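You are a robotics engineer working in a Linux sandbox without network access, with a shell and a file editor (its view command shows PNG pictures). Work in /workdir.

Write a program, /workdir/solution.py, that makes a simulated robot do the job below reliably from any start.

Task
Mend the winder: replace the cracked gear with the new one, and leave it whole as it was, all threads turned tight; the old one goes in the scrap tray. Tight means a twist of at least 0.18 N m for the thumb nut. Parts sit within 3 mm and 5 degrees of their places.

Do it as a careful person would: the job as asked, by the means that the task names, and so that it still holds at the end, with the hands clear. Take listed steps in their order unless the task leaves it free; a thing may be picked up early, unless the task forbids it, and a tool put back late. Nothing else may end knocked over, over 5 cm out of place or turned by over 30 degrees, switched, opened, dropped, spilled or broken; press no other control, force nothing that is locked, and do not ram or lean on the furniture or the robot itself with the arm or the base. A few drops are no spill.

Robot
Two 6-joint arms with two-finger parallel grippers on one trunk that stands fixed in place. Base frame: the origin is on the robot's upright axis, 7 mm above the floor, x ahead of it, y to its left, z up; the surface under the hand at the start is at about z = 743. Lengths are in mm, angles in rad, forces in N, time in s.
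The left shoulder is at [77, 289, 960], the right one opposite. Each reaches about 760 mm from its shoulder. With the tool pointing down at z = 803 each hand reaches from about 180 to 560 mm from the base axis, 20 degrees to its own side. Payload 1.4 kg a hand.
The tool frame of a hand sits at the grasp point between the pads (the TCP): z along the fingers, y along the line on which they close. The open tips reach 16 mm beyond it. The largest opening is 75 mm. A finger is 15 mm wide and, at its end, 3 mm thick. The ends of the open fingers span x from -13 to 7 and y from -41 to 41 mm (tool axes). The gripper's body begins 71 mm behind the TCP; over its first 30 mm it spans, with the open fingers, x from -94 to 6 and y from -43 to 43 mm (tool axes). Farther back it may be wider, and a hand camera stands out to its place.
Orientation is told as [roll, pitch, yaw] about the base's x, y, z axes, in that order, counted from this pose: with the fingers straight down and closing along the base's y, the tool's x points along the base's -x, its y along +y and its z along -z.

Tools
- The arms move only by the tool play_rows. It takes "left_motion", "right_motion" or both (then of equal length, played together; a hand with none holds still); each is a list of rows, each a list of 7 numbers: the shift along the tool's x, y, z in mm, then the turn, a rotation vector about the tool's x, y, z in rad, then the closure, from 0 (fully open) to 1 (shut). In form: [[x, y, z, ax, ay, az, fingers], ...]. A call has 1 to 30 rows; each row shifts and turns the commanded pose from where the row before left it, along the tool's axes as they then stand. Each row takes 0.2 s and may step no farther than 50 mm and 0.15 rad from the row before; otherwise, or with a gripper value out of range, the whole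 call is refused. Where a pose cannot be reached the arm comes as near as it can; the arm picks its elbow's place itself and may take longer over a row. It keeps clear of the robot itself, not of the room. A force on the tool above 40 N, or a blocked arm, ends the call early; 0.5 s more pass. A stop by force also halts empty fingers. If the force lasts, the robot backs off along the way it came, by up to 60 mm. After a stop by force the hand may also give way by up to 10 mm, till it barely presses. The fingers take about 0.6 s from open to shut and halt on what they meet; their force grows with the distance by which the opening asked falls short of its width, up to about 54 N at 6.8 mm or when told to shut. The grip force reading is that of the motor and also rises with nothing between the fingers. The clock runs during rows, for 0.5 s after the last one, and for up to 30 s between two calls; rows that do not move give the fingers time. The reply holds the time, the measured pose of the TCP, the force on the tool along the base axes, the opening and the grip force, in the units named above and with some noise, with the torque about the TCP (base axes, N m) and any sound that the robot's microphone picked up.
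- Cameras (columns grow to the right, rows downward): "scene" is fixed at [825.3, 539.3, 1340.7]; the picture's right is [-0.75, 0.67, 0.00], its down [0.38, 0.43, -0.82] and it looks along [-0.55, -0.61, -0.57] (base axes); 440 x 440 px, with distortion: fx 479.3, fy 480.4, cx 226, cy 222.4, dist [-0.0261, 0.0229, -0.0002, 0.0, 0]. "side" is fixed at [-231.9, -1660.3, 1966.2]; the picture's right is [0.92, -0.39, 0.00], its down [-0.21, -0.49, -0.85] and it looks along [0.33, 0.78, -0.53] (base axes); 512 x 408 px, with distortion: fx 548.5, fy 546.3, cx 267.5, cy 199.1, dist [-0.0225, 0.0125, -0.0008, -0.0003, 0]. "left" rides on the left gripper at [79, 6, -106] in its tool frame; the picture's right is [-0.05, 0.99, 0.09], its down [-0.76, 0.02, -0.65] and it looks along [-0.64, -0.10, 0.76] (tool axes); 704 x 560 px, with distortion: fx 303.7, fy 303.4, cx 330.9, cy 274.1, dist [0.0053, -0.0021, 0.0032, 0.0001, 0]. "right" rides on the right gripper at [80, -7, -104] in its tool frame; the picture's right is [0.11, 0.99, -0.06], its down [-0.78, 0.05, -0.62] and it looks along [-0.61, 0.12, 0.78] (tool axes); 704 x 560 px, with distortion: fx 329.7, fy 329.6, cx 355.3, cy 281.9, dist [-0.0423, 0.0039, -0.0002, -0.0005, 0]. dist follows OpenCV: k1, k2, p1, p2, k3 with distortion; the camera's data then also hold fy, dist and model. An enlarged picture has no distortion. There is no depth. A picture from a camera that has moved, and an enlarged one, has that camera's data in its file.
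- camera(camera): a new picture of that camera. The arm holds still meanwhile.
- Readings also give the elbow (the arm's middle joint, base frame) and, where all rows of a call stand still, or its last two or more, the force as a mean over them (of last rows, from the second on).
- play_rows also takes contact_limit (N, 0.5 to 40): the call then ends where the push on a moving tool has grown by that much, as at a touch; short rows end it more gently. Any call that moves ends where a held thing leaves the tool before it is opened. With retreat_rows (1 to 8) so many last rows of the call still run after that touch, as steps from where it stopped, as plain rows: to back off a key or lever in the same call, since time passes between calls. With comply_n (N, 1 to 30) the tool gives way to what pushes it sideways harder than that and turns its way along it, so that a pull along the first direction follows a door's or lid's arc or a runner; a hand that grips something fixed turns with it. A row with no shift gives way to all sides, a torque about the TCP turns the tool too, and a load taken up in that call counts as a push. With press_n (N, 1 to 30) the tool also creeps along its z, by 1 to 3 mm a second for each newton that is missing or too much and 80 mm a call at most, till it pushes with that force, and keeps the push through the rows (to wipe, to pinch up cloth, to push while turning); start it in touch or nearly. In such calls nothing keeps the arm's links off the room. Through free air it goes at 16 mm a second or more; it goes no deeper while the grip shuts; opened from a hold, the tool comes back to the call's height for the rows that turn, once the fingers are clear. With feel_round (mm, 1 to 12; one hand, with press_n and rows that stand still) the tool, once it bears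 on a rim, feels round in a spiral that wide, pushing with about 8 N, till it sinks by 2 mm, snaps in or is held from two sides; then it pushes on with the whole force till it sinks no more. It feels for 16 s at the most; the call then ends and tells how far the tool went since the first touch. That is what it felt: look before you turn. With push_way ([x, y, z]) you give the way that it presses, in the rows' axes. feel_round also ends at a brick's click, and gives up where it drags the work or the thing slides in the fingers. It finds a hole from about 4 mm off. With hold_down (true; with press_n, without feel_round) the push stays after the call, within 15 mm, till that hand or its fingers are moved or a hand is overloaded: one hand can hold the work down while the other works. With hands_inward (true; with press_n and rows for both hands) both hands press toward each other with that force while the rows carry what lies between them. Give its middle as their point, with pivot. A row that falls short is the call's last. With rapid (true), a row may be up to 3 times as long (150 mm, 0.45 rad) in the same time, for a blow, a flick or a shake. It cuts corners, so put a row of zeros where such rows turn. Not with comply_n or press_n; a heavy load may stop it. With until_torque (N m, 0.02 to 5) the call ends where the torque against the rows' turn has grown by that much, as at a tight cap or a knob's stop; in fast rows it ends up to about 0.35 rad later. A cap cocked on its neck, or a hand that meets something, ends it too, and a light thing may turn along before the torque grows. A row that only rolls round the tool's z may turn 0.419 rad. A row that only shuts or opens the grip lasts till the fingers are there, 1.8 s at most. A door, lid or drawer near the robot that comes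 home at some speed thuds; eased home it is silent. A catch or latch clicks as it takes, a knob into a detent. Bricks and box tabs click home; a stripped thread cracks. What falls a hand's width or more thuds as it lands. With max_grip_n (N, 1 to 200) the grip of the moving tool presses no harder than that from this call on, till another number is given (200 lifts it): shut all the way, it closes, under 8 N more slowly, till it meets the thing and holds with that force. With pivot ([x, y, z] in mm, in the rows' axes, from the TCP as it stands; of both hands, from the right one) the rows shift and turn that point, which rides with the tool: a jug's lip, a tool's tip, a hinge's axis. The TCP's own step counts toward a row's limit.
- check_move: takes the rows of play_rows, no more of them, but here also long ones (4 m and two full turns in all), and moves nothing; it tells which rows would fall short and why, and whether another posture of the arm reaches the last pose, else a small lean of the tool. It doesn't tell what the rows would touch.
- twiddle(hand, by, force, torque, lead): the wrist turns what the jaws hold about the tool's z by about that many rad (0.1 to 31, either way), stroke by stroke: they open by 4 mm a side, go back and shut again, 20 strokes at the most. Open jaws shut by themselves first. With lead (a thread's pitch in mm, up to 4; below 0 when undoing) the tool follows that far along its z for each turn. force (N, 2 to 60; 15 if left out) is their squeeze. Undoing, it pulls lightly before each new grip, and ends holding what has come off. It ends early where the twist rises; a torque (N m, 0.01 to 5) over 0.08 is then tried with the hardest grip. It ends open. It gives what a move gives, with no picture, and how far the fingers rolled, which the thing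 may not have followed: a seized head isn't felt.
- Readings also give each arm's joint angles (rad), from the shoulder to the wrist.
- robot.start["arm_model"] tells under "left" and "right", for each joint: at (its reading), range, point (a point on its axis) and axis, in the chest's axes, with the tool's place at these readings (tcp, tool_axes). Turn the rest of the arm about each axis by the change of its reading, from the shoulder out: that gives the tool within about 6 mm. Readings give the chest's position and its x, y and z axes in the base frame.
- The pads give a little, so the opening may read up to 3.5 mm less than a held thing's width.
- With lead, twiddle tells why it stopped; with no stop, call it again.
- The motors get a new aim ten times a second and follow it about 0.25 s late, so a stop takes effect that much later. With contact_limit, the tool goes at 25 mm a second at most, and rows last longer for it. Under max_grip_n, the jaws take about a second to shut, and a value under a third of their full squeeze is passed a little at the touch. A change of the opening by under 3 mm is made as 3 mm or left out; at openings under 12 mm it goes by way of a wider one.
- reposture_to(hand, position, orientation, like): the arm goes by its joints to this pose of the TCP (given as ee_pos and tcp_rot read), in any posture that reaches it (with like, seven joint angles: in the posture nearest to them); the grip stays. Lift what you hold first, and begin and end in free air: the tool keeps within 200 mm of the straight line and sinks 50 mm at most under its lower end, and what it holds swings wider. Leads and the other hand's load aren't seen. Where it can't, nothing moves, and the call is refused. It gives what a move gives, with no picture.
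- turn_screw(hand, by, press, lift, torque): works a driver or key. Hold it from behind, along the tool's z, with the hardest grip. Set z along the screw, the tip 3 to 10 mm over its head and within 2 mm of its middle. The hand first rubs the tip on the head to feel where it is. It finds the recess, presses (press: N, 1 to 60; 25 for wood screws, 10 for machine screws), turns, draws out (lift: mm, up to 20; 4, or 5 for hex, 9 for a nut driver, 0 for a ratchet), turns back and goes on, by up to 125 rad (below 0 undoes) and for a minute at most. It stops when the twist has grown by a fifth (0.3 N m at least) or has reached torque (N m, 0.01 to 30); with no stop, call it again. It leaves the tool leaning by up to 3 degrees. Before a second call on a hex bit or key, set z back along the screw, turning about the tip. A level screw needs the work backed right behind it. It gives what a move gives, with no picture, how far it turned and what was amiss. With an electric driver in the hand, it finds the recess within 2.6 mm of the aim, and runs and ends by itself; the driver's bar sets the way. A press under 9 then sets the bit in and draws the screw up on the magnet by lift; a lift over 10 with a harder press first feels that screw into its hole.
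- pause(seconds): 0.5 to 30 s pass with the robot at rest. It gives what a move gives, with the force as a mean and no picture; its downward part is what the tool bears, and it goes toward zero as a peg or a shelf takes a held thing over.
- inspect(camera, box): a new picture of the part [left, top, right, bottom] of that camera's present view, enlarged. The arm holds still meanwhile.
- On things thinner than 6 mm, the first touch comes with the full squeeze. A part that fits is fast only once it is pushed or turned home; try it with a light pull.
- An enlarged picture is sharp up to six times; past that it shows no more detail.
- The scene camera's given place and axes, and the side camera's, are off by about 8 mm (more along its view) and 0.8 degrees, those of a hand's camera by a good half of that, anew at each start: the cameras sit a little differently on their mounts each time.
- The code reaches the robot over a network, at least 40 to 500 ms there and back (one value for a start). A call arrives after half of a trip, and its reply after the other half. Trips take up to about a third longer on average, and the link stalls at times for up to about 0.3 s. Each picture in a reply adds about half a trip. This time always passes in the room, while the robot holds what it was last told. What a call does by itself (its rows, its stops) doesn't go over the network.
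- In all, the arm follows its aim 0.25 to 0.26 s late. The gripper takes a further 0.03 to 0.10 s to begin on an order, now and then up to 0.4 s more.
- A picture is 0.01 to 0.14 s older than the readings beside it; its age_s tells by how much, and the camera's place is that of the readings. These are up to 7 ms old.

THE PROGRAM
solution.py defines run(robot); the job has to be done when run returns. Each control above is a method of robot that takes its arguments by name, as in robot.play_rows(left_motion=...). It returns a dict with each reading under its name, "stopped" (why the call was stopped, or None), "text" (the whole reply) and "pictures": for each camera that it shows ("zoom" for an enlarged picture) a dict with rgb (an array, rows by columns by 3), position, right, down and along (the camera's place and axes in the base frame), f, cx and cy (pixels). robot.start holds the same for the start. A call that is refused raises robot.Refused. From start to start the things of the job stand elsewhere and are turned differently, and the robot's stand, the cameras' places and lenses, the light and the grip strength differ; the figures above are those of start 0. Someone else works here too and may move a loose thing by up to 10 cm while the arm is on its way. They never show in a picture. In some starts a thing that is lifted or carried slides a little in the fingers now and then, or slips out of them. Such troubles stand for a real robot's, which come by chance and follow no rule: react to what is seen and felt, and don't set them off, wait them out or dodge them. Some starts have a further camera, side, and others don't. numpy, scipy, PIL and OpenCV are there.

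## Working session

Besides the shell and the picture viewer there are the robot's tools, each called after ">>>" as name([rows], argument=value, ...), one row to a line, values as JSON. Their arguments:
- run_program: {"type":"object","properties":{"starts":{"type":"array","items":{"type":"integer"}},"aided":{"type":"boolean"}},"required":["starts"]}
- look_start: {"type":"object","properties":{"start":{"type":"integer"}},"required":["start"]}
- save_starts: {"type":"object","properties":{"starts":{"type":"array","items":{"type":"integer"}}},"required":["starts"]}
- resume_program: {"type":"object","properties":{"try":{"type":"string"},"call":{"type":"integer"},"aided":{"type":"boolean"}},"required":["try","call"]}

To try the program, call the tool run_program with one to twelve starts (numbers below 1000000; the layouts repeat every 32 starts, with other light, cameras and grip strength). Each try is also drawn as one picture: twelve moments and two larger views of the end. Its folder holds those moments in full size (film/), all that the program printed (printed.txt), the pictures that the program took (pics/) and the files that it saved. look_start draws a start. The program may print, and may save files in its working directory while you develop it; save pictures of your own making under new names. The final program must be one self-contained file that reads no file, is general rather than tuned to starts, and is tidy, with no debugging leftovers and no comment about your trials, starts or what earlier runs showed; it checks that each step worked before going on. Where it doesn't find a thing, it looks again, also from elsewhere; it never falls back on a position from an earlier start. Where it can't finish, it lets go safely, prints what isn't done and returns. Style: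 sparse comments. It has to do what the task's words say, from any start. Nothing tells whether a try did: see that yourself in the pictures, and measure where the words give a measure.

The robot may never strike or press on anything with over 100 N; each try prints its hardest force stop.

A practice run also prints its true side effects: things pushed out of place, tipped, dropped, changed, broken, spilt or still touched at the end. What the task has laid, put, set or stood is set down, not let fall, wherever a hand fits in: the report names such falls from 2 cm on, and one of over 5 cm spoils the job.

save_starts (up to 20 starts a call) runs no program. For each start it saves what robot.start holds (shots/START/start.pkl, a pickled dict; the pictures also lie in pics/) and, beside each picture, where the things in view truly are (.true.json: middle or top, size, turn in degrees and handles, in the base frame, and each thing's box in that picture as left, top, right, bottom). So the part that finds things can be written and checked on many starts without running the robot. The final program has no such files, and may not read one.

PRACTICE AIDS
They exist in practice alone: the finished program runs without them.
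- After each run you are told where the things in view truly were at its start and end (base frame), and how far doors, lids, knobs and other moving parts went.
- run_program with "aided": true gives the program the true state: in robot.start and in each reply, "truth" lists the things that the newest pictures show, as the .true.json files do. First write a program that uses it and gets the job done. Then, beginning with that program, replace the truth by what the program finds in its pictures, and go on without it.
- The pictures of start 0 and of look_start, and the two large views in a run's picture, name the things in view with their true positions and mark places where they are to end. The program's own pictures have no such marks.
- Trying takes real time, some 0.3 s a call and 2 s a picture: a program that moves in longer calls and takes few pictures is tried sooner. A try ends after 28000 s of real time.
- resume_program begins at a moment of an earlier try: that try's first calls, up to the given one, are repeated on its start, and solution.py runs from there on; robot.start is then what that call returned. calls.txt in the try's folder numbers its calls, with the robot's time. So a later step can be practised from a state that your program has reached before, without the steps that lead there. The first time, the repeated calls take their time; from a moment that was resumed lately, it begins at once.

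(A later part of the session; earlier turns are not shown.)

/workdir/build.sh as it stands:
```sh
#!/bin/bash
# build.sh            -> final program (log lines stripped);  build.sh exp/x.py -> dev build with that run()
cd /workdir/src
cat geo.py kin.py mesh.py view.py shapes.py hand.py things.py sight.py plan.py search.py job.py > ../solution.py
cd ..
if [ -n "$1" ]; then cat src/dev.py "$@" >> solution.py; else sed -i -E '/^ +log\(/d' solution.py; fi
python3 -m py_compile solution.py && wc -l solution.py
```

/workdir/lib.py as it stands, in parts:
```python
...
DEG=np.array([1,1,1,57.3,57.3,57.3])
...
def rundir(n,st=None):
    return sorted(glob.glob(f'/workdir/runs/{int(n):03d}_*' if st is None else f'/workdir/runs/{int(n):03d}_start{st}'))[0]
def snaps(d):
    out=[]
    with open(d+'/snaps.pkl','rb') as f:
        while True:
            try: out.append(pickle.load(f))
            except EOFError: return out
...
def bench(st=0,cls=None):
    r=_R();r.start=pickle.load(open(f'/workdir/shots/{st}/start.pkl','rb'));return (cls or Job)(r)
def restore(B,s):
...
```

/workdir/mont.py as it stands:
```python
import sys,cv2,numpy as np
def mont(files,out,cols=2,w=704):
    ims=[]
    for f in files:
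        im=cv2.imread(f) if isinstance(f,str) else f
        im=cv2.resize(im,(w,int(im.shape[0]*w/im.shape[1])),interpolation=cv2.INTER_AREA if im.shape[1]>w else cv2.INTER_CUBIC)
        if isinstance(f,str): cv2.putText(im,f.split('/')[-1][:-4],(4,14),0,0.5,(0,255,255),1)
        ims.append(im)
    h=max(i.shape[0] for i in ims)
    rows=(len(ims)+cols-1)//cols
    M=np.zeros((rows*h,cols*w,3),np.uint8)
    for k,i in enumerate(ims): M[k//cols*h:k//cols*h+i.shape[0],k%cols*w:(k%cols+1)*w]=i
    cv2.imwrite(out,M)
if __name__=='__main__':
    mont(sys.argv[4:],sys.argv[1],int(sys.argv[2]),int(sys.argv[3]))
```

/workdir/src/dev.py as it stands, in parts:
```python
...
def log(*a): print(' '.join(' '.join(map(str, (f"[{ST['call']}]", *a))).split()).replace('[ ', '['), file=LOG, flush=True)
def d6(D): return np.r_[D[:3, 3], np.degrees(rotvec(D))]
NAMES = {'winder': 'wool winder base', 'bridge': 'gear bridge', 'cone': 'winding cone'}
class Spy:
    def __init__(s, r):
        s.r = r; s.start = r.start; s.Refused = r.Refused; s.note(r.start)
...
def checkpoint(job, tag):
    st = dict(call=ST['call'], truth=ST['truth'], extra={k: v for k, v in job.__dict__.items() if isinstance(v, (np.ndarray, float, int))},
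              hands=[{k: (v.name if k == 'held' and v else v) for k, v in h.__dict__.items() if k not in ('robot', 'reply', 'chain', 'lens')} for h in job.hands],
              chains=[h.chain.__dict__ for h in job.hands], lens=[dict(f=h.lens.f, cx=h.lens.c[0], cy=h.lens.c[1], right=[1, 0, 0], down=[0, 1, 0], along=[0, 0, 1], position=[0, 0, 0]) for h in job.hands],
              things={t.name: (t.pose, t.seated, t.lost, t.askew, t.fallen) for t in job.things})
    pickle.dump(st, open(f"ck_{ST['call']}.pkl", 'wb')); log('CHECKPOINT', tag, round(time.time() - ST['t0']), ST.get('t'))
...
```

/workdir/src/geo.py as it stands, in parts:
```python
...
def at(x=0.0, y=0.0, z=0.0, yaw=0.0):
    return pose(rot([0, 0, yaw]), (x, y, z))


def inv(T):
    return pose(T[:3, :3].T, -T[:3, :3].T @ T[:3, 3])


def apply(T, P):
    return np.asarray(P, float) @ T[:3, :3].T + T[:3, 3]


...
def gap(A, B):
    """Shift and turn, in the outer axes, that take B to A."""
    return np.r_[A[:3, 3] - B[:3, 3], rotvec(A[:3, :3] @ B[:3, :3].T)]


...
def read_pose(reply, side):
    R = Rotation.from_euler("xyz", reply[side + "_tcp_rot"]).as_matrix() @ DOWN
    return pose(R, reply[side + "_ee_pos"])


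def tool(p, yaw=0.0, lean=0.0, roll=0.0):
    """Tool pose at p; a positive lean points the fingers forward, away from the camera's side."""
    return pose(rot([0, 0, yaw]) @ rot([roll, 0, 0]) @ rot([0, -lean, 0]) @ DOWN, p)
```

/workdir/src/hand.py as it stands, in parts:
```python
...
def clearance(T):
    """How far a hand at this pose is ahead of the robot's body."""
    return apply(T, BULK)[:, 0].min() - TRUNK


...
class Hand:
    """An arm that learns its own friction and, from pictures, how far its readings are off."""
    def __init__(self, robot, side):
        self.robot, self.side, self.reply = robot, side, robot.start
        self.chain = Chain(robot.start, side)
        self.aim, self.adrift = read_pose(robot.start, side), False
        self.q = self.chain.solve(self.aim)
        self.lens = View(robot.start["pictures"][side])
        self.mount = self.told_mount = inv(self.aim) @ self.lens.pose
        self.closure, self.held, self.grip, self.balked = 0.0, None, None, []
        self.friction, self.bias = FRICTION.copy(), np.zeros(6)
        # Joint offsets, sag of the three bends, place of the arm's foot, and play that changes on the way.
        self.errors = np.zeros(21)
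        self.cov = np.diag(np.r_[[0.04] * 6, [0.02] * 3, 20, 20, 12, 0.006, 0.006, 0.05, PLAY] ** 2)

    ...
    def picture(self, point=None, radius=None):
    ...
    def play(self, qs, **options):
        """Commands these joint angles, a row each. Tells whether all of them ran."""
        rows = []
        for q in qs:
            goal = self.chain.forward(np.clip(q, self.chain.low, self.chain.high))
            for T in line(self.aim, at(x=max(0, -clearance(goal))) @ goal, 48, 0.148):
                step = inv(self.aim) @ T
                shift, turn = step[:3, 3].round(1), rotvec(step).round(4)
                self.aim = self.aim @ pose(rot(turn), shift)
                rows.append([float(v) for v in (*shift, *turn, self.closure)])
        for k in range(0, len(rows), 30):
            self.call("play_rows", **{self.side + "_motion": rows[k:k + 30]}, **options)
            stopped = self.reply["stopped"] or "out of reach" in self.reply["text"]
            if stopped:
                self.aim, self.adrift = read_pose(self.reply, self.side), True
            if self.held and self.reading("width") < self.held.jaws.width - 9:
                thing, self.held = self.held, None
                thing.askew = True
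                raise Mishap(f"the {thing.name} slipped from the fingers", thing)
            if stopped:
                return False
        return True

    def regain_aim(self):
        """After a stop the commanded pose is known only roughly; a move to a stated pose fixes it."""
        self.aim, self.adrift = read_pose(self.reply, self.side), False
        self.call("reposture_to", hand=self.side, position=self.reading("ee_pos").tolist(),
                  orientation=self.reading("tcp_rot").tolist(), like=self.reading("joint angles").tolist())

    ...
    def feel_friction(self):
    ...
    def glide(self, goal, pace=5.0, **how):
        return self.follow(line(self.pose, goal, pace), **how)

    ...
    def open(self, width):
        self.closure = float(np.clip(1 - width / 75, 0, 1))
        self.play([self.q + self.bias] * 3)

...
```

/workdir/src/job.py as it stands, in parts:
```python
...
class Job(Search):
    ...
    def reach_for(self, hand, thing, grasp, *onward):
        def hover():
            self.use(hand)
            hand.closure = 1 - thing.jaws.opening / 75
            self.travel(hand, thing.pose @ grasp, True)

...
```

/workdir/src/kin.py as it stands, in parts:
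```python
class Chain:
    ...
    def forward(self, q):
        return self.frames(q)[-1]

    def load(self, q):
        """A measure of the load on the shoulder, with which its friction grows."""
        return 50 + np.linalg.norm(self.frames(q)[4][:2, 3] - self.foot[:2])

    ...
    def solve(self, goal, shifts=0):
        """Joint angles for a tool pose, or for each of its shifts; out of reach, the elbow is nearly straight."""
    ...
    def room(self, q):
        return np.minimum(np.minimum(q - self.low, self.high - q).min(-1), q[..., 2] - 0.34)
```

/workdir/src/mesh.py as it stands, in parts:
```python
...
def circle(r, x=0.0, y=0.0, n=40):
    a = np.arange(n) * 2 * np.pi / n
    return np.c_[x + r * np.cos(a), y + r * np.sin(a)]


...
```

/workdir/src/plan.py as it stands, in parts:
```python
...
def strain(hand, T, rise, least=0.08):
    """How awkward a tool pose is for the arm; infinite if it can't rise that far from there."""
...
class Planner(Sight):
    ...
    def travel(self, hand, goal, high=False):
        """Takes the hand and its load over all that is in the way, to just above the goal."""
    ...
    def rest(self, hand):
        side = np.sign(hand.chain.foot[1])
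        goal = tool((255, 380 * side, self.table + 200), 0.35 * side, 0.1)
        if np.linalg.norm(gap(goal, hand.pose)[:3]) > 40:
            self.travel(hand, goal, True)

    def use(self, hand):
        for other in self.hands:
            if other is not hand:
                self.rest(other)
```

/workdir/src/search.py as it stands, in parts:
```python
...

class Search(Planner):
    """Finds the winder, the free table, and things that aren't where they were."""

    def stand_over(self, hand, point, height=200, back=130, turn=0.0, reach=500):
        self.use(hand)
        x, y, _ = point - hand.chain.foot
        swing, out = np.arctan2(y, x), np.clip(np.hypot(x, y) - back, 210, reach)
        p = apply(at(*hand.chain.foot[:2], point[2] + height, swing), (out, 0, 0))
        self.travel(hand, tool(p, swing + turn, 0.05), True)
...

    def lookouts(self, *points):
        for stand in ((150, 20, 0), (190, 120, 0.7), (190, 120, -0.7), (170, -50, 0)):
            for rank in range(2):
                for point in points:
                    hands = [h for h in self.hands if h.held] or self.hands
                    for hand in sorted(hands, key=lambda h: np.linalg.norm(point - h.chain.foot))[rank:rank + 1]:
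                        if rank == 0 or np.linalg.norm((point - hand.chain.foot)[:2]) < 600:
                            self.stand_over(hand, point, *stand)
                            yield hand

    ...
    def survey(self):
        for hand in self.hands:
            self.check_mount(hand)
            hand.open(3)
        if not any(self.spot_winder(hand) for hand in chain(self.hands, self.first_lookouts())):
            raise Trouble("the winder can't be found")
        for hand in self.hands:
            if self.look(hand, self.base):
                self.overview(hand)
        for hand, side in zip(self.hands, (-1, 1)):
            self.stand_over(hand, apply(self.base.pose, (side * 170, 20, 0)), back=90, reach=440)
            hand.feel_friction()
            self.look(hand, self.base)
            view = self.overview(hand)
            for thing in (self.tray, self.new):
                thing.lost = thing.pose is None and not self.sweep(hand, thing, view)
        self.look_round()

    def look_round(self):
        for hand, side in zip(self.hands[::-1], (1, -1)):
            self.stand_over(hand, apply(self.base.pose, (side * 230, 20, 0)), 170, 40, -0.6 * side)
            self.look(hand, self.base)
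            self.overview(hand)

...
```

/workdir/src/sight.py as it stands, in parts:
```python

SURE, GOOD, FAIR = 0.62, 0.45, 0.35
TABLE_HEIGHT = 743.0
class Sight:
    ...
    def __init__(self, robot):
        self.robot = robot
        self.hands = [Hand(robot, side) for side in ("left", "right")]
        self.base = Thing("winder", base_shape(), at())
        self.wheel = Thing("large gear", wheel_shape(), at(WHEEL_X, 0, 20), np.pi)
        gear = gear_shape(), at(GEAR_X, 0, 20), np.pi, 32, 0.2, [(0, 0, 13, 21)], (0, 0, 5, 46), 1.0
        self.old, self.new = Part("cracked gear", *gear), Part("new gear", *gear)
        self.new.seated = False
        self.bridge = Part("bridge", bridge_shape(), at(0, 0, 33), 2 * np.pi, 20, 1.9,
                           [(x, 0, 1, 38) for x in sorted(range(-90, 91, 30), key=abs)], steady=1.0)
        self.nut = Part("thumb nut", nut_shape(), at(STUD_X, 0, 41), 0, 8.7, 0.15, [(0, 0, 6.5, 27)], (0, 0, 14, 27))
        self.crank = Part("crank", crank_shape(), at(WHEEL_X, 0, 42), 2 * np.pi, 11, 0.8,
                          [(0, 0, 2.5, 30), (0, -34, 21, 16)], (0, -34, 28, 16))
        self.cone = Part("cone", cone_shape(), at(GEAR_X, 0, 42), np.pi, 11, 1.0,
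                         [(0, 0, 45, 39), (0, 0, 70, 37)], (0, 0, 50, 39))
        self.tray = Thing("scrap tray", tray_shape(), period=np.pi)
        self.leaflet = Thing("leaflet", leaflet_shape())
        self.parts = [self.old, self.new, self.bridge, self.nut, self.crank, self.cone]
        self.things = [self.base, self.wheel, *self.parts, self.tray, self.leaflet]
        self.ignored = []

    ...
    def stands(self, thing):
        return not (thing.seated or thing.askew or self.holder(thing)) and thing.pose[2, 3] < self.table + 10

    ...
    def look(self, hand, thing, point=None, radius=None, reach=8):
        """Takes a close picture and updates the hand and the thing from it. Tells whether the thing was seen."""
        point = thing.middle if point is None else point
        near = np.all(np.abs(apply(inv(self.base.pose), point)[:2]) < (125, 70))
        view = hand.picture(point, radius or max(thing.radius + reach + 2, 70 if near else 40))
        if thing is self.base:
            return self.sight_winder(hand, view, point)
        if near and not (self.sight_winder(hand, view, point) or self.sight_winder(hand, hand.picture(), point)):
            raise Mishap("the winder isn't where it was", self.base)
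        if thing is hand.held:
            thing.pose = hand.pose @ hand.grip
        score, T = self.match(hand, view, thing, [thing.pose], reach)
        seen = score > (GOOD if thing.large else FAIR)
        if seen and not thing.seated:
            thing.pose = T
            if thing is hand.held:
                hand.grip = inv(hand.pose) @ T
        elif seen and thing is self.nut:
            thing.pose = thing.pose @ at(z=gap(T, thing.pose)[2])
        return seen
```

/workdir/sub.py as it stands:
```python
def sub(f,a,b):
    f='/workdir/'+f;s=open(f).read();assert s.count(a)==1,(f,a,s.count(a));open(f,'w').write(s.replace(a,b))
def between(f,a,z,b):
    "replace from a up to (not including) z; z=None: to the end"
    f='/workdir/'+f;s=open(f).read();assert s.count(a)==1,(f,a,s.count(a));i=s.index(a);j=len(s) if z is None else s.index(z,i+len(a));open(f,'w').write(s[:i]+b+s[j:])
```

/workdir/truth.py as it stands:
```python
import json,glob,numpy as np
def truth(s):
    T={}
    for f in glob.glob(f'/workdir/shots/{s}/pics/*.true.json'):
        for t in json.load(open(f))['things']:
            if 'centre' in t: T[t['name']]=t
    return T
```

```bash
cd /workdir
cat > exp/twin.py <<'EOF'
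def run(robot):
    job = Job(Spy(robot)); L, R = job.hands
    def probe(tag):
        R.feel_friction(); log(tag, (R.bias * 1e3).round(), (R.friction * 1e3).round())
        R.play([R.q + R.bias + 0.6 * R.friction] * 3)
        log('offset', ((R.chain.solve(R.aim) - R.q) * 1e3).round())
    probe('base'); probe('base')
    L.glide(at(z=10) @ L.pose); probe('plain move')
    L.regain_aim(); probe('reposture')
    log(L.glide(L.pose @ at(yaw=0.6), until_torque=0.02, contact_limit=0.5), L.glide(at(z=-30) @ L.pose, contact_limit=0.5)); probe('stop')
EOF
./build.sh exp/twin.py
cat > /tmp/b.py <<'EOF'
import glob,re,numpy as np
rows=[]
for f in sorted(glob.glob('runs/0[234]*_*/log.txt')):
    if int(f[5:8])<26: continue
    for l in open(f):
        m=re.search(r'\[(\d+)\] LOOK \w+ (thumb nut|crank|cone|new gear|cracked gear) (True|False).* M ([\d.]+) \[(.*?)\] \[(.*?)\] y\S+ t(\S+) TRUE \[(.*?)\] y\S+ t(\d+)',l)
        if m and 0.2<float(m.group(4))<0.40:
            sh=np.array(m.group(5).split(),float); p=np.array(m.group(6).split(),float); t=np.array(m.group(8).split(),float)
            rows.append((m.group(2),float(m.group(4)),f[5:-8],m.group(1),round(np.linalg.norm(sh[:3]),1),round(np.linalg.norm(p-t),1),m.group(7),m.group(9)))
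for r in sorted(rows):
    if r[0] in('thumb nut','crank'): print(*r)
EOF
./py /tmp/b.py | head -70
```

```text
2168 solution.py
crank 0.33 027_start128 216 6.2 5.1 0.5 0
thumb nut 0.22 032_start260 481 5.7 4.6 0.3 19
thumb nut 0.24 032_start260 482 4.8 4.6 0.3 19
thumb nut 0.26 028_start172 470 1.7 20.3 89.5 87
thumb nut 0.28 028_start164 827 5.1 7.6 15.7 180
thumb nut 0.29 040_start58 410 0.9 3.0 0.1 0
thumb nut 0.3 040_start58 428 0.9 2.8 0.0 0
thumb nut 0.31 028_start164 559 3.4 7.1 9.6 171
thumb nut 0.31 040_start58 391 0.7 2.7 0.2 0
thumb nut 0.31 040_start58 409 1.0 3.0 0.1 0
thumb nut 0.31 040_start58 427 0.6 2.8 0.0 0
thumb nut 0.32 040_start58 392 0.9 2.7 0.2 0
thumb nut 0.33 039_start58 388 0.6 2.9 0.2 0
thumb nut 0.34 039_start58 389 0.9 2.9 0.2 0
thumb nut 0.35 028_start172 520 0.8 18.2 89.6 89
thumb nut 0.35 039_start58 406 0.8 3.3 0.1 0
thumb nut 0.36 029_start171 549 0.1 0.0 0.0 0
thumb nut 0.36 040_start58 442 2.5 2.4 0.2 0
thumb nut 0.36 040_start58 445 0.3 2.1 0.1 0
thumb nut 0.37 028_start172 468 0.6 20.4 89.6 87
thumb nut 0.37 029_start171 491 0.5 1.6 0.0 0
thumb nut 0.38 028_start164 560 3.8 8.3 7.5 171
thumb nut 0.38 028_start172 471 1.0 21.0 88.5 87
thumb nut 0.38 028_start172 518 0.3 18.2 89.5 89
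thumb nut 0.38 029_start171 496 0.5 1.0 0.0 0
thumb nut 0.39 028_start172 516 0.5 20.1 90.2 90
thumb nut 0.39 039_start58 385 1.9 2.9 0.2 0
thumb nut 0.39 039_start58 403 3.1 3.3 0.1 0
thumb nut 0.39 039_start58 407 0.8 3.4 0.0 0
```

>>> run_program(starts=[93], aided=true)

```text
start 93: the program ran to its end; ended at 77 s after 34 calls; force stops 0; side effects: none; picture: runs/041_start93/film.png
truly, at the start (base frame, mm): wool winder base middle [522.0, -19.0, 796.0], turned -73.0 degrees; large gear middle [514.0, 7.0, 787.0], turned -73.0 degrees; new gear middle [589.0, -171.0, 767.0], turned -71.0 degrees; gear bridge middle [522.0, -19.0, 787.0], turned -73.0 degrees; crank middle [514.0, 7.0, 812.0], turned -73.0 degrees; winding cone middle [538.0, -71.0, 836.0], turned -73.0 degrees; thumb nut middle [492.0, 78.0, 801.0], turned -73.0 degrees; cracked gear middle [541.0, -70.0, 787.0], turned -73.0 degrees; scrap tray top [524.0, 304.0, 754.0], turned -79.0 degrees; scrap tray middle [524.0, 304.0, 764.0], turned -79.0 degrees
truly, at the end (base frame, mm): wool winder base middle [522.0, -19.0, 796.0], turned -73.0 degrees; large gear middle [514.0, 7.0, 787.0], turned -73.0 degrees; new gear middle [589.0, -171.0, 767.0], turned -71.0 degrees; gear bridge middle [522.0, -19.0, 787.0], turned -73.0 degrees; crank middle [514.0, 7.0, 812.0], turned -73.0 degrees; winding cone middle [538.0, -71.0, 836.0], turned -73.0 degrees; thumb nut middle [492.0, 78.0, 801.0], turned -73.0 degrees; cracked gear middle [541.0, -70.0, 787.0], turned -73.0 degrees; scrap tray top [524.0, 304.0, 754.0], turned -79.0 degrees; scrap tray middle [524.0, 304.0, 764.0], turned -79.0 degrees
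```

```bash
cd /workdir && cut -c1-250 runs/041_start93/log.txt
```

```text
[5] base [23. -35. 32. -7. 1. -20.] [15. 14. 24. 22. 20. 5.]
[6] offset [7. 6. 7. 8. 10. 4.]
[11] base [1. -11. 3. -5. 2. 0.] [9. 14. 24. 22. 19. 11.]
[12] offset [5. -3. 16. 6. 10. 5.]
[18] plain move [0. -6. 1. -5. 1. 1.] [7. 22. 16. 17. 18. 13.]
[19] offset [2. 6. 10. 4. 9. 9.]
[25] reposture [-1. -4. -6. 8. 3. 2.] [3. 17. 24. 32. 21. 15.]
[26] offset [-1. 6. 7. 23. 13. 10.]
[27] TEXT play_rows ["stopped in row 2 (left hand): the force on the tool changed by as much as was asked; the commanded pose now lies on the row's line, as far along as the tool got"]
[28] TEXT play_rows ["stopped in row 2 (left hand): the force on the tool changed by as much as was asked; the commanded pose now lies on the row's line, as far along as the tool got"]
[28] False False
[33] stop [1. 5. 2. 46. 14. 8.] [9. 16. 23. 42. 18. 11.]
[34] offset [4. 13. 16. 41. 22. 12.]
```

```bash
cd /workdir && cat lib.py | head -70; cat src/kin.py
```

```text
import pickle,glob,time,sys,os
for _f in ['geo','kin','mesh','view','shapes','hand','things','sight','plan','search','job']:
    if os.path.exists(f'/workdir/src/{_f}.py'): exec(compile(open(f'/workdir/src/{_f}.py').read(),f'/workdir/src/{_f}.py','exec'))
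from mont import mont
View.rgb=property(lambda s:s.__dict__.get('_rgb',s.smooth.clip(0,255).astype(np.uint8)),lambda s,v:s.__dict__.update(_rgb=v))
log=rel_str=lambda *a:None
DEG=np.array([1,1,1,57.3,57.3,57.3])
from truth import truth
np.set_printoptions(precision=2, suppress=True, linewidth=200)
def wframe(T):
    b=T['wool winder base']; return at(*b['centre'][:2],b['foot_top_z'][0],np.radians(b['yaw']))
def draw(v,items,others=(),k=1,count=1000):
    im=cv2.resize(v.rgb[...,::-1],None,fx=k,fy=k,interpolation=cv2.INTER_CUBIC).copy()
    cols=[(0,255,0),(255,255,0),(255,0,255),(0,255,255),(255,128,0),(0,128,255)]
    for i,(sh,T) in enumerate(items):
        rows=v.outline(sh,T,[*others,*[o for j,o in enumerate(items) if j!=i]],count)
        for u in (v.project(apply(T,rows[:,:3]))+0.5)*k-0.5:
            cv2.circle(im,(int(round(u[0])),int(round(u[1]))),0 if k<2 else 1,cols[i%6],-1)
    return im
def d6(D): return np.r_[D[:3,3],np.degrees(rotvec(D))]
import json
from PIL import Image
def rundir(n,st=None):
    return sorted(glob.glob(f'/workdir/runs/{int(n):03d}_*' if st is None else f'/workdir/runs/{int(n):03d}_start{st}'))[0]
def snaps(d):
    out=[]
    with open(d+'/snaps.pkl','rb') as f:
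        while True:
            try: out.append(pickle.load(f))
            except EOFError: return out
def loadpic(d,call):
    C=[int(l.split()[0]) for l in open(d+'/calls.txt') if l.split()[-1] in('inspect','camera')]
    F=sorted([f for f in glob.glob(d+'/pics/*.png') if not os.path.basename(f).startswith('000')],key=lambda f:int(os.path.basename(f).split('_')[0]))
    f=F[C.index(call)-len(C)];p=json.load(open(f[:-3]+'json'));p['rgb']=np.array(Image.open(f).convert('RGB'));return p
class _R: pass
def bench(st=0,cls=None):
    r=_R();r.start=pickle.load(open(f'/workdir/shots/{st}/start.pkl','rb'));return (cls or Job)(r)
def restore(B,s):
    h=B.hands[s['side']=='right']
    for o in B.hands: o.held=None
    h.mount,h.q,h.errors,h.cov,h.grip=s['mount'],s['q'],s['errors'].copy(),s['cov'].copy(),s['grip'];h.reply={h.side+'_width':s['width']}
    for t in B.things:
        t.pose=s['poses'].get(t.name);t.seated=t.name in s['seated']
        t.lost,t.askew,t.fallen=s.get('flags',{}).get(t.name,(False,)*3)
        if t.name==s['held']: h.held=t
    return h
def overlay(d,s,B,k=1):
    v=View(loadpic(d,s['call']));eye=inv(s['camera'])
    items=[(t.shape,eye@s['poses'][t.name]) for t in B.things if t.name in s['poses'] and t is not B.leaflet]+[(finger_shape(s['width']),inv(s['mount']))]
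    im=draw(v,items,k=k,count=250);cv2.putText(im,f"{s['call']} {s['tag']}",(5,20),0,.7,(0,255,255),2);return im
def from_ck(n,st,last=True):
    "bench restored from a run's last checkpoint and last snaps"
    d=rundir(n,st);B=bench(st%32);f=max(glob.glob(d+'/ck_*.pkl'),key=lambda f:int(f.split('_')[-1][:-4]));c=pickle.load(open(f,'rb'))
    B.__dict__.update(c['extra'])
    for h,x,ch in zip(B.hands,c['hands'],c['chains']): h.__dict__.update(x);h.held=None;h.chain.__dict__.update(ch)
    for s in snaps(d):
        if last is True or s['call']<=last: restore(B,s)
    return B
def plan_map(B,extra=()):
    im=np.dstack([B.top*100+B.bare*100]*3).astype(np.uint8)
    for t in B.known():
        for u in Terrain.cells(apply(t.pose,t.points)): im[u[1],u[0]]=(0,0,255)
    for P in extra:
        for u in Terrain.cells(P): im[u[1],u[0]]=(0,255,0)
    for h in B.hands: cv2.circle(im,tuple(int(x) for x in Terrain.cells(h.chain.foot)),5,(255,0,0),-1)
    return np.ascontiguousarray(im[100:800,0:450].transpose(1,0,2)[::-1,::-1])


class Chain:
    """One arm: swing, three bends in an upright plane, wrist roll and spin."""

    def __init__(self, start, side):
        m = start["arm_model"][side]
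        used = [i for i, a in enumerate(m["axis"]) if np.any(a)]
        chest = pose(np.array(start["chest axes"]).T, start["chest position"])
        points = apply(chest, np.array(m["point"])[used])
        axes = unit(np.array(m["axis"])[used] @ chest[:3, :3].T)
        self.foot = np.r_[points[0, :2], points[1, 2]]
        swing = np.arctan2(-axes[1, 0], axes[1, 1])
        plane = inv(at(*self.foot, swing))
        points, axes = apply(plane, points), axes @ plane[:3, :3].T
        tcp = plane @ chest @ pose(rot(rotvec(np.array(m["tool_axes"]).T)), m["tcp"])
        along = np.linalg.lstsq(np.c_[axes[4], -axes[5]], points[5] - points[4], rcond=None)[0]
        wrist = points[4] + along[0] * axes[4]
        pitch = np.arctan2(-tcp[0, 2], -tcp[2, 2])
        self.shoulder = points[1, 0]
        self.upper, self.fore = np.linalg.norm(np.diff(points[1:4], axis=0), axis=1)
        self.drop = rot([0, -pitch, 0]) @ (wrist - points[3]) * [1, 0, 1]
        self.wrist = apply(inv(tcp), wrist)
        self.tip = pose(DOWN) @ pose(p=-self.wrist)
        signs = np.sign([axes[0, 2], *axes[1:4, 1], axes[4] @ rot([0, pitch, 0])[:, 0], -axes[5] @ tcp[:3, 2]])
        spans = np.array(m["range"])[used] - np.array(m["at"])[used, None]
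        self.low, self.high = np.sort(self.solve(inv(plane) @ tcp)[:, None] + signs[:, None] * spans).T

    def frames(self, q):
        links = [at(*self.foot, q[0]), pose(rot([0, q[1], 0]), (self.shoulder, 0, 0)),
                 pose(rot([0, q[2], 0]), (self.upper, 0, 0)), pose(rot([0, q[3], 0]), (self.fore, 0, 0)),
                 pose(rot([q[4], 0, 0]), self.drop), at(yaw=q[5]), self.tip]
        return list(accumulate(links, np.matmul))

    def forward(self, q):
        return self.frames(q)[-1]

    def load(self, q):
        """A measure of the load on the shoulder, with which its friction grows."""
        return 50 + np.linalg.norm(self.frames(q)[4][:2, 3] - self.foot[:2])

    def jacobian(self, q):
        *joints, tip = self.frames(q)
        axes = np.array([T[:3, k] for T, k in zip(joints, (2, 1, 1, 1, 0, 2))])
        return np.c_[np.cross(axes, [tip[:3, 3] - T[:3, 3] for T in joints]), axes].T

    def solve(self, goal, shifts=0):
        """Joint angles for a tool pose, or for each of its shifts; out of reach, the elbow is nearly straight."""
        x, y, z = (apply(goal, self.wrist) - self.foot + shifts).T
        swing, R = np.arctan2(y, x), goal[:3, :3] @ DOWN
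        axes = np.multiply.outer(R[0] + 1j * R[1], np.exp(-1j * swing))
        pitch, roll = np.arctan2(axes[2].real, R[2, 2]), np.arcsin(np.clip(-axes[2].imag, -1, 1))
        span = np.hypot(x, y) - self.shoulder - 1j * z - (self.drop[0] - 1j * self.drop[2]) * np.exp(1j * pitch)
        stretch = (abs(span) ** 2 - self.upper ** 2 - self.fore ** 2) / (2 * self.upper * self.fore)
        bend = np.arccos(np.clip(stretch, -1, 0.965))
        lift = np.angle(span / (self.upper + self.fore * np.exp(1j * bend)))
        return np.array([swing, lift, bend, pitch - lift - bend, roll, np.arctan2(axes[0].imag, axes[1].imag)]).T

    def room(self, q):
        return np.minimum(np.minimum(q - self.low, self.high - q).min(-1), q[..., 2] - 0.34)
```

```bash
cd /workdir && cat > /tmp/c.py <<'EOF'
from lib import *
import lib
d=rundir(40,58);B=bench(0)
c=pickle.load(open(d+'/ck_592.pkl','rb'))
for h,x,ch in zip(B.hands,c['hands'],c['chains']): h.__dict__.update(x);h.held=None;h.chain.__dict__.update(ch)
R=B.hands[1]
m=R.chain.forward(R.q); print('aim vs measured at rest',gap(R.aim,m)*DEG)
D=m@inv(R.aim)
for s in snaps(d):
    if s['call'] in(605,608):
        h=restore(B,s);T=h.chain.forward(h.q);print(s['call'],T[:3,3],clearance(T),h.chain.room(h.q),'predicted shift from reset',gap(D@T,T)*DEG,(h.chain.solve(T)-h.chain.solve(D@T))*1e3)
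EOF
./py /tmp/c.py
```

```text
aim vs measured at rest [-8.14  0.72 -0.41  0.18  0.25  0.08]
605 [308.88  29.94 826.44] 39.69735338338947 1.116568895332252 predicted shift from reset [ 9.28 -1.17 -0.79 -0.18 -0.25 -0.08] [ 17.95 -17.23  23.86  -6.93  -1.33 -17.39]
608 [310.91  30.83 789.49] 43.116704531960806 1.1744796363881131 predicted shift from reset [ 9.44 -1.29 -0.78 -0.18 -0.25 -0.08] [ 18.31 -16.43  24.7   -8.69  -1.48 -17.74]
```

```bash
cd /workdir && cat > /tmp/b.py <<'EOF'
import glob,re,numpy as np
rows=[]
for f in sorted(glob.glob('runs/0[234]*_*/log.txt')):
    if int(f[5:8])<21: continue
    for l in open(f):
        m=re.search(r'\[(\d+)\] LOOK \w+ (thumb nut|crank|cone|new gear|cracked gear) (False).* M ([\d.]+) \[(.*?)\] \[(.*?)\] y\S+ t(\S+)( TRUE \[(.*?)\] y\S+ t(\d+))?',l)
        if m and 0.13<float(m.group(4)):
            sh=np.array(m.group(5).split(),float); p=np.array(m.group(6).split(),float); t=np.array(m.group(9).split(),float) if m.group(8) else p+999
            if p[2]<8 and float(m.group(7))<3: rows.append((float(m.group(4)),m.group(2),f[5:-8],m.group(1),round(np.linalg.norm(sh[:3]),1),round(np.linalg.norm(p-t),1),m.group(7),m.group(10)))
for r in sorted(rows)[::-1]: print(*r)
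EOF
./py /tmp/b.py | head -40; sed -n 1,54p src/shapes.py | grep -A8 "def nut_shape"
```

```text
0.35 thumb nut 039_start58 406 0.8 3.3 0.1 0
0.34 thumb nut 039_start58 389 0.9 2.9 0.2 0
0.33 thumb nut 039_start58 388 0.6 2.9 0.2 0
0.33 thumb nut 028_start164 683 1.5 1730.3 0.0 None
0.33 crank 027_start128 216 6.2 5.1 0.5 0
0.32 thumb nut 040_start58 392 0.9 2.7 0.2 0
0.31 thumb nut 040_start58 427 0.6 2.8 0.0 0
0.31 thumb nut 040_start58 409 1.0 3.0 0.1 0
0.31 thumb nut 040_start58 391 0.7 2.7 0.2 0
0.3 thumb nut 040_start58 428 0.9 2.8 0.0 0
0.29 thumb nut 040_start58 410 0.9 3.0 0.1 0
0.29 new gear 036_start52 74 6.9 3.4 0.4 0
0.19 crank 027_start128 221 8.5 5.1 0.5 0
0.17 crank 027_start128 218 10.0 5.1 0.5 0
0.16 new gear 037_start148 332 28.2 60.8 0.2 0
0.16 crank 034_start52 708 7.8 15.9 0.3 0
0.15 crank 040_start58 612 30.9 26.8 0.5 95
0.15 crank 027_start132 392 5.4 43.7 0.3 0
0.14 new gear 034_start52 60 19.8 2.1 0.1 0
0.14 crank 024_start66 476 24.6 55.0 0.4 0
def nut_shape():
    return [lathe((9, 0), (9, 8.5), tone=-1), lathe((14, 8.5), (14, 18.5), (13.2, 20), tone=-1, creased=False),
            lathe((13.2, 20)), lathe((4.35, 20))]
```

```bash
cd /workdir && cat > /tmp/e.py <<'EOF'
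from sub import *
sub('src/sight.py','SURE, GOOD, FAIR = 0.62, 0.45, 0.35','SURE, GOOD, FAIR, FAINT = 0.62, 0.45, 0.35, 0.24')
sub('src/sight.py','seen = score > (GOOD if thing.large else FAIR)','seen = score > (GOOD if thing.large else FAINT if self.stands(thing) else FAIR)')
sub('src/sight.py','''        self.hands = [Hand(robot, side) for side in ("left", "right")]
''','''        self.hands = left, right = [Hand(robot, side) for side in ("left", "right")]
        left.other, right.other = right, left
''')
sub('src/hand.py','''        self.robot, self.side, self.reply = robot, side, robot.start
''','''        self.robot, self.side, self.reply, self.other = robot, side, robot.start, None
''')
sub('src/hand.py','''            if stopped:
                self.aim, self.adrift = read_pose(self.reply, self.side), True
''','''            if stopped:
                for hand in (self, self.other):
                    hand.aim, hand.adrift = read_pose(self.reply, hand.side), True
''')
sub('src/hand.py','"""After a stop the commanded pose is known only roughly; a move to a stated pose fixes it."""','"""After a stop of either arm the commanded pose is known only roughly; a move to a stated pose fixes it."""')
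sub('src/plan.py','''
    def use(self, hand):
        for other in self.hands:
            if other is not hand:
                self.rest(other)
''','')
sub('src/job.py','self.use(hand)','self.rest(hand.other)')
between('src/search.py','class Search(Planner):','    def lookouts(','''def viewpoint(hand, point, height=200, back=130, turn=0.0, reach=500):
    x, y, _ = point - hand.chain.foot
    swing, out = np.arctan2(y, x), np.clip(np.hypot(x, y) - back, 210, reach)
    T = tool(apply(at(*hand.chain.foot[:2], point[2] + height, swing), (out, 0, 0)), swing + turn, 0.05)
    return at(x=max(0, -clearance(T))) @ T


def framing(camera, point, radius):
    """Under 1 if a disc about the point is near and wholly in the picture."""
    P = apply(inv(camera), point + np.c_[circle(radius, n=8), np.zeros(8)])
    return max(np.max(np.abs(P[:, :2]) / P[:, 2:].clip(1) / (1.0, 0.8)), P[:, 2].mean() / 380)


class Search(Planner):
    """Finds the winder, the free table, and things that aren't where they were."""

    def stand_over(self, hand, T):
        self.rest(hand.other)
        self.travel(hand, T, True)

    def get_sight(self, hand, point, radius):
        """Gets a disc into the picture; near the robot's body it has to be seen from the side."""
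        if framing(hand.camera, point, radius) > 1:
            height = max(150, 1.9 * radius)
            ahead, *sides = (viewpoint(hand, point, height, height - 120, turn) for turn in (0, 0.6, -0.6, 1.2, -1.2))
            poses = [ahead, *[T for T in sides if strain(hand, at(x=12) @ T, 0) < np.inf]]
            self.stand_over(hand, min(poses, key=lambda T: max(1.1, framing(T @ hand.mount, point, radius))))

''')
sub('src/search.py','self.stand_over(hand, point, *stand)','self.stand_over(hand, viewpoint(hand, point, *stand))')
sub('src/search.py','self.stand_over(hand, apply(self.base.pose, (side * 170, 20, 0)), back=90, reach=440)','self.stand_over(hand, viewpoint(hand, apply(self.base.pose, (side * 170, 20, 0)), back=90, reach=440))')
sub('src/search.py','self.stand_over(hand, apply(self.base.pose, (side * 230, 20, 0)), 170, 40, -0.6 * side)','self.stand_over(hand, viewpoint(hand, apply(self.base.pose, (side * 230, 20, 0)), 170, 40, -0.6 * side))')
sub('src/dev.py',"('robot', 'reply', 'chain', 'lens')","('robot', 'reply', 'chain', 'lens', 'other')")
EOF
./py /tmp/e.py; grep -n "use(\|stand_over" src/*.py exp/mc.py exp/drop.py | head -20
cat > /tmp/c.py <<'EOF'
from lib import *
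B=bench(0);h=B.hands[0];print(B.tray.radius,B.bridge.radius)
for radius in (0,B.tray.radius,B.bridge.radius):
  for p in [(180,245),(200,245),(231,245),(231,100),(231,400),(274,170),(320,140),(520,300),(700,300)]:
    point=np.r_[p,760.];height=max(150,1.9*radius)
    Ts=[viewpoint(h,point,height,height-120,t) for t in (0,.6,-.6,1.2,-1.2)]
    print(round(radius),p,[f"{framing(T@h.mount,point,radius):.2f}{'' if strain(h,at(x=12)@T,0)<np.inf else 'x'}" for T in Ts],Ts[0][:3,3])
EOF
./py /tmp/c.py
```

```text
src/dev.py:76:    rep = job.robot.pause(seconds=0.5)
src/search.py:45:    def stand_over(self, hand, T):
src/search.py:55:            self.stand_over(hand, min(poses, key=lambda T: max(1.1, framing(T @ hand.mount, point, radius))))
src/search.py:64:                            self.stand_over(hand, viewpoint(hand, point, *stand))
src/search.py:293:            self.stand_over(hand, viewpoint(hand, apply(self.base.pose, (side * 170, 20, 0)), back=90, reach=440))
src/search.py:303:            self.stand_over(hand, viewpoint(hand, apply(self.base.pose, (side * 230, 20, 0)), 170, 40, -0.6 * side))
82.43458012266454 117.61377470347595
0 (180, 245) ['1.27', '1.20', '0.98', '0.78', '0.72'] [270.2  212.41 910.  ]
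0 (200, 245) ['1.08', '1.02', '0.87', '0.71', '0.68'] [271.18 223.14 910.  ]
0 (231, 245) ['0.83', '0.80', '0.71', '0.64', '0.63'] [271.87 235.66 910.  ]
0 (231, 100) ['0.65', '0.76', '0.67', '0.85', '0.70'] [251.13 122.81 910.  ]
0 (231, 400) ['0.78', '0.63', '0.80', '0.62', '0.68'] [267.63 406.08 910.  ]
0 (274, 170) ['0.66', '0.64', '0.67', '0.64', '0.65'] [267.06 185.59 910.  ]
0 (320, 140) ['0.69', '0.68', '0.67', '0.66', '0.65'] [294.46 155.73 910.  ]
0 (520, 300) ['0.69', '0.68', '0.67', '0.66', '0.65'] [490.   300.01 910.  ]
0 (700, 300) ['0.88x', '0.86x', '0.82x', '0.76x', '0.69x'] [560.1  300.02 910.  ]
82 (180, 245) ['2.39', '2.33', '1.80', '1.54', '1.38'] [270.2  212.41 916.63]
82 (200, 245) ['1.98', '1.95', '1.63', '1.40', '1.33'] [271.18 223.14 916.63]
82 (231, 245) ['1.52', '1.53', '1.37', '1.27', '1.24'] [271.87 235.66 916.63]
82 (231, 100) ['1.06', '1.41', '0.92', '1.62', '0.81'] [251.13 127.85 916.63]
82 (231, 400) ['1.47', '1.22', '1.54', '1.19', '1.34'] [267.63 406.08 916.63]
82 (274, 170) ['1.00', '1.12', '0.87', '1.15', '1.03'] [267.06 189.03 916.63]
82 (320, 140) ['0.85', '0.90', '0.87', '1.01', '1.04'] [288.82 159.21 916.63]
82 (520, 300) ['0.86', '0.89', '0.91', '0.98', '1.02'] [483.37 300.01 916.63]
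82 (700, 300) ['0.90x', '0.87x', '0.83x', '0.77x', '0.96x'] [560.1  300.02 916.63]
118 (180, 245) ['2.58', '2.54', '2.03', '1.82', '1.65'] [270.2  212.41 983.47]
118 (200, 245) ['2.20', '2.20', '1.88', '1.69', '1.60'] [271.18 223.14 983.47]
118 (231, 245) ['1.77', '1.80', '1.65', '1.56', '1.52'] [271.87 235.66 983.47]
118 (231, 100) ['1.26', '1.62', '1.12', '1.92', '1.02'] [251.13 140.41 983.47]
118 (231, 400) ['1.73', '1.49', '1.81', '1.48', '1.62'] [267.63 406.08 983.47]
118 (274, 170) ['1.28', '1.40', '1.12', '1.44', '1.30'] [267.06 190.97 983.47]
118 (320, 140) ['0.91', '1.05', '0.90', '1.26', '1.16'] [266.87 189.96 983.47]
118 (520, 300) ['0.96', '0.94', '0.91', '1.06', '1.14'] [416.53 300.02 983.47]
118 (700, 300) ['1.02x', '1.00x', '0.96x', '0.96x', '1.06x'] [560.1  300.02 983.47]
```

```bash
cd /workdir && cat > /tmp/e.py <<'EOF'
from sub import *
between('src/search.py','            ahead, *sides = (','    def lookouts(','''            sides = [viewpoint(hand, point - (0, way * radius, 0), height, 0, 1.3 * way) for way in (1, -1)]
            poses = [viewpoint(hand, point, height, height - 120)]
            poses += [T for T in sides if strain(hand, at(x=12) @ T, 0) < np.inf]
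            self.stand_over(hand, min(poses, key=lambda T: max(1.15, framing(T @ hand.mount, point, radius))))

''')
EOF
./py /tmp/e.py
cat > /tmp/c.py <<'EOF'
from lib import *
B=bench(0);h=B.hands[0];print(B.tray.radius,B.bridge.radius,h.chain.low,h.chain.high)
for radius in (0,25,B.tray.radius,B.bridge.radius):
  for p in [(180,245),(200,245),(231,245),(231,100),(231,330),(231,400),(274,170),(274,290),(320,140),(320,290)]:
    point=np.r_[p,760.];height=max(150,1.9*radius)
    Ts=[viewpoint(h,point,height,height-120)]+[viewpoint(h, point - (0, way * radius, 0), height, 0, 1.3 * way) for way in (1, -1)]
    print(round(radius),p,[f"{framing(T@h.mount,point,radius):.2f}{'' if strain(h,at(x=12)@T,0)<np.inf else 'x'}" for T in Ts],Ts[2][:3,3])
EOF
./py /tmp/c.py
```

```text
82.43458012266454 117.61377470347595 [-3.02 -3.11 -0.21 -2.87 -1.54 -2.06] [2.58 0.49 2.81 0.21 1.54 2.06]
0 (180, 245) ['1.27', '0.71', '0.68'] [250.92 212.41 910.  ]
0 (200, 245) ['1.08', '0.67', '0.65'] [255.49 223.14 910.  ]
0 (231, 245) ['0.83', '0.62', '0.63'] [259.97 235.66 910.  ]
0 (231, 100) ['0.65', '0.79', '0.68'] [269.73 100.   910.  ]
0 (231, 330) ['0.82', '0.63', '0.62'] [266.96 336.29 910.  ]
0 (231, 400) ['0.78', '0.63', '0.65'] [256.85 406.08 910.  ]
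0 (274, 170) ['0.66', '0.63', '0.63'] [274. 170. 910.]
0 (274, 290) ['0.64', '0.63', '0.63'] [274. 290. 910.]
0 (320, 140) ['0.69', '0.63', '0.63'] [320. 140. 910.]
0 (320, 290) ['0.69', '0.63', '0.63'] [320. 290. 910.]
25 (180, 245) ['1.54', '0.88', '0.69'] [263.78 248.97 910.  ]
25 (200, 245) ['1.30', '0.77', '0.66'] [265.4  255.93 910.  ]
25 (231, 245) ['1.00', '0.65', '0.67'] [266.92 263.67 910.  ]
25 (231, 100) ['0.68', '0.91', '0.71'] [267.03 125.   910.  ]
25 (231, 330) ['1.01', '0.65', '0.67'] [260.04 364.33 910.  ]
25 (231, 400) ['0.95', '0.66', '0.76'] [262.14 425.   910.  ]
25 (274, 170) ['0.66', '0.66', '0.68'] [274. 195. 910.]
25 (274, 290) ['0.69', '0.67', '0.68'] [274. 315. 910.]
25 (320, 140) ['0.69', '0.66', '0.68'] [320. 165. 910.]
25 (320, 290) ['0.69', '0.67', '0.68'] [320. 315. 910.]
82 (180, 245) ['2.39', '1.57', '0.77'] [264.85 346.78 916.63]
82 (200, 245) ['1.98', '1.30', '0.77'] [266.2  340.37 916.63]
82 (231, 245) ['1.52', '1.00', '0.78'] [267.46 333.27 916.63]
82 (231, 100) ['1.06', '1.36', '0.80'] [256.42 181.01 916.63]
82 (231, 330) ['1.58', '0.74', '0.85'] [259.7  415.45 916.63]
82 (231, 400) ['1.47', '0.76', '1.05'] [268.99 482.43 916.63]
82 (274, 170) ['1.00', '0.83', '0.79'] [274.   252.43 916.63]
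82 (274, 290) ['1.11', '0.75', '0.78'] [274.   372.43 916.63]
82 (320, 140) ['0.85', '0.82', '0.79'] [320.   222.43 916.63]
82 (320, 290) ['0.86', '0.75', '0.78'] [320.   372.43 916.63]
118 (180, 245) ['2.58', '2.03', '0.94'] [253.97 397.19 983.47]
118 (200, 245) ['2.20', '1.63', '0.94'] [251.83 385.77 983.47]
118 (231, 245) ['1.77', '1.24', '0.96'] [257.32 372.24 983.47]
118 (231, 100) ['1.26', '1.64x', '0.97'] [249.22 208.82 983.47]
118 (231, 330) ['1.86', '0.92', '1.10'] [265.57 447.61 983.47]
118 (231, 400) ['1.73', '0.93', '1.26'] [270.87 517.61 983.47]
118 (274, 170) ['1.28', '1.03', '0.99'] [274.   287.61 983.47]
118 (274, 290) ['1.40', '0.90', '0.95'] [274.   407.61 983.47]
118 (320, 140) ['0.91', '1.01', '0.99'] [320.   257.61 983.47]
118 (320, 290) ['1.05', '0.91', '0.96'] [320.   407.61 983.47]
```

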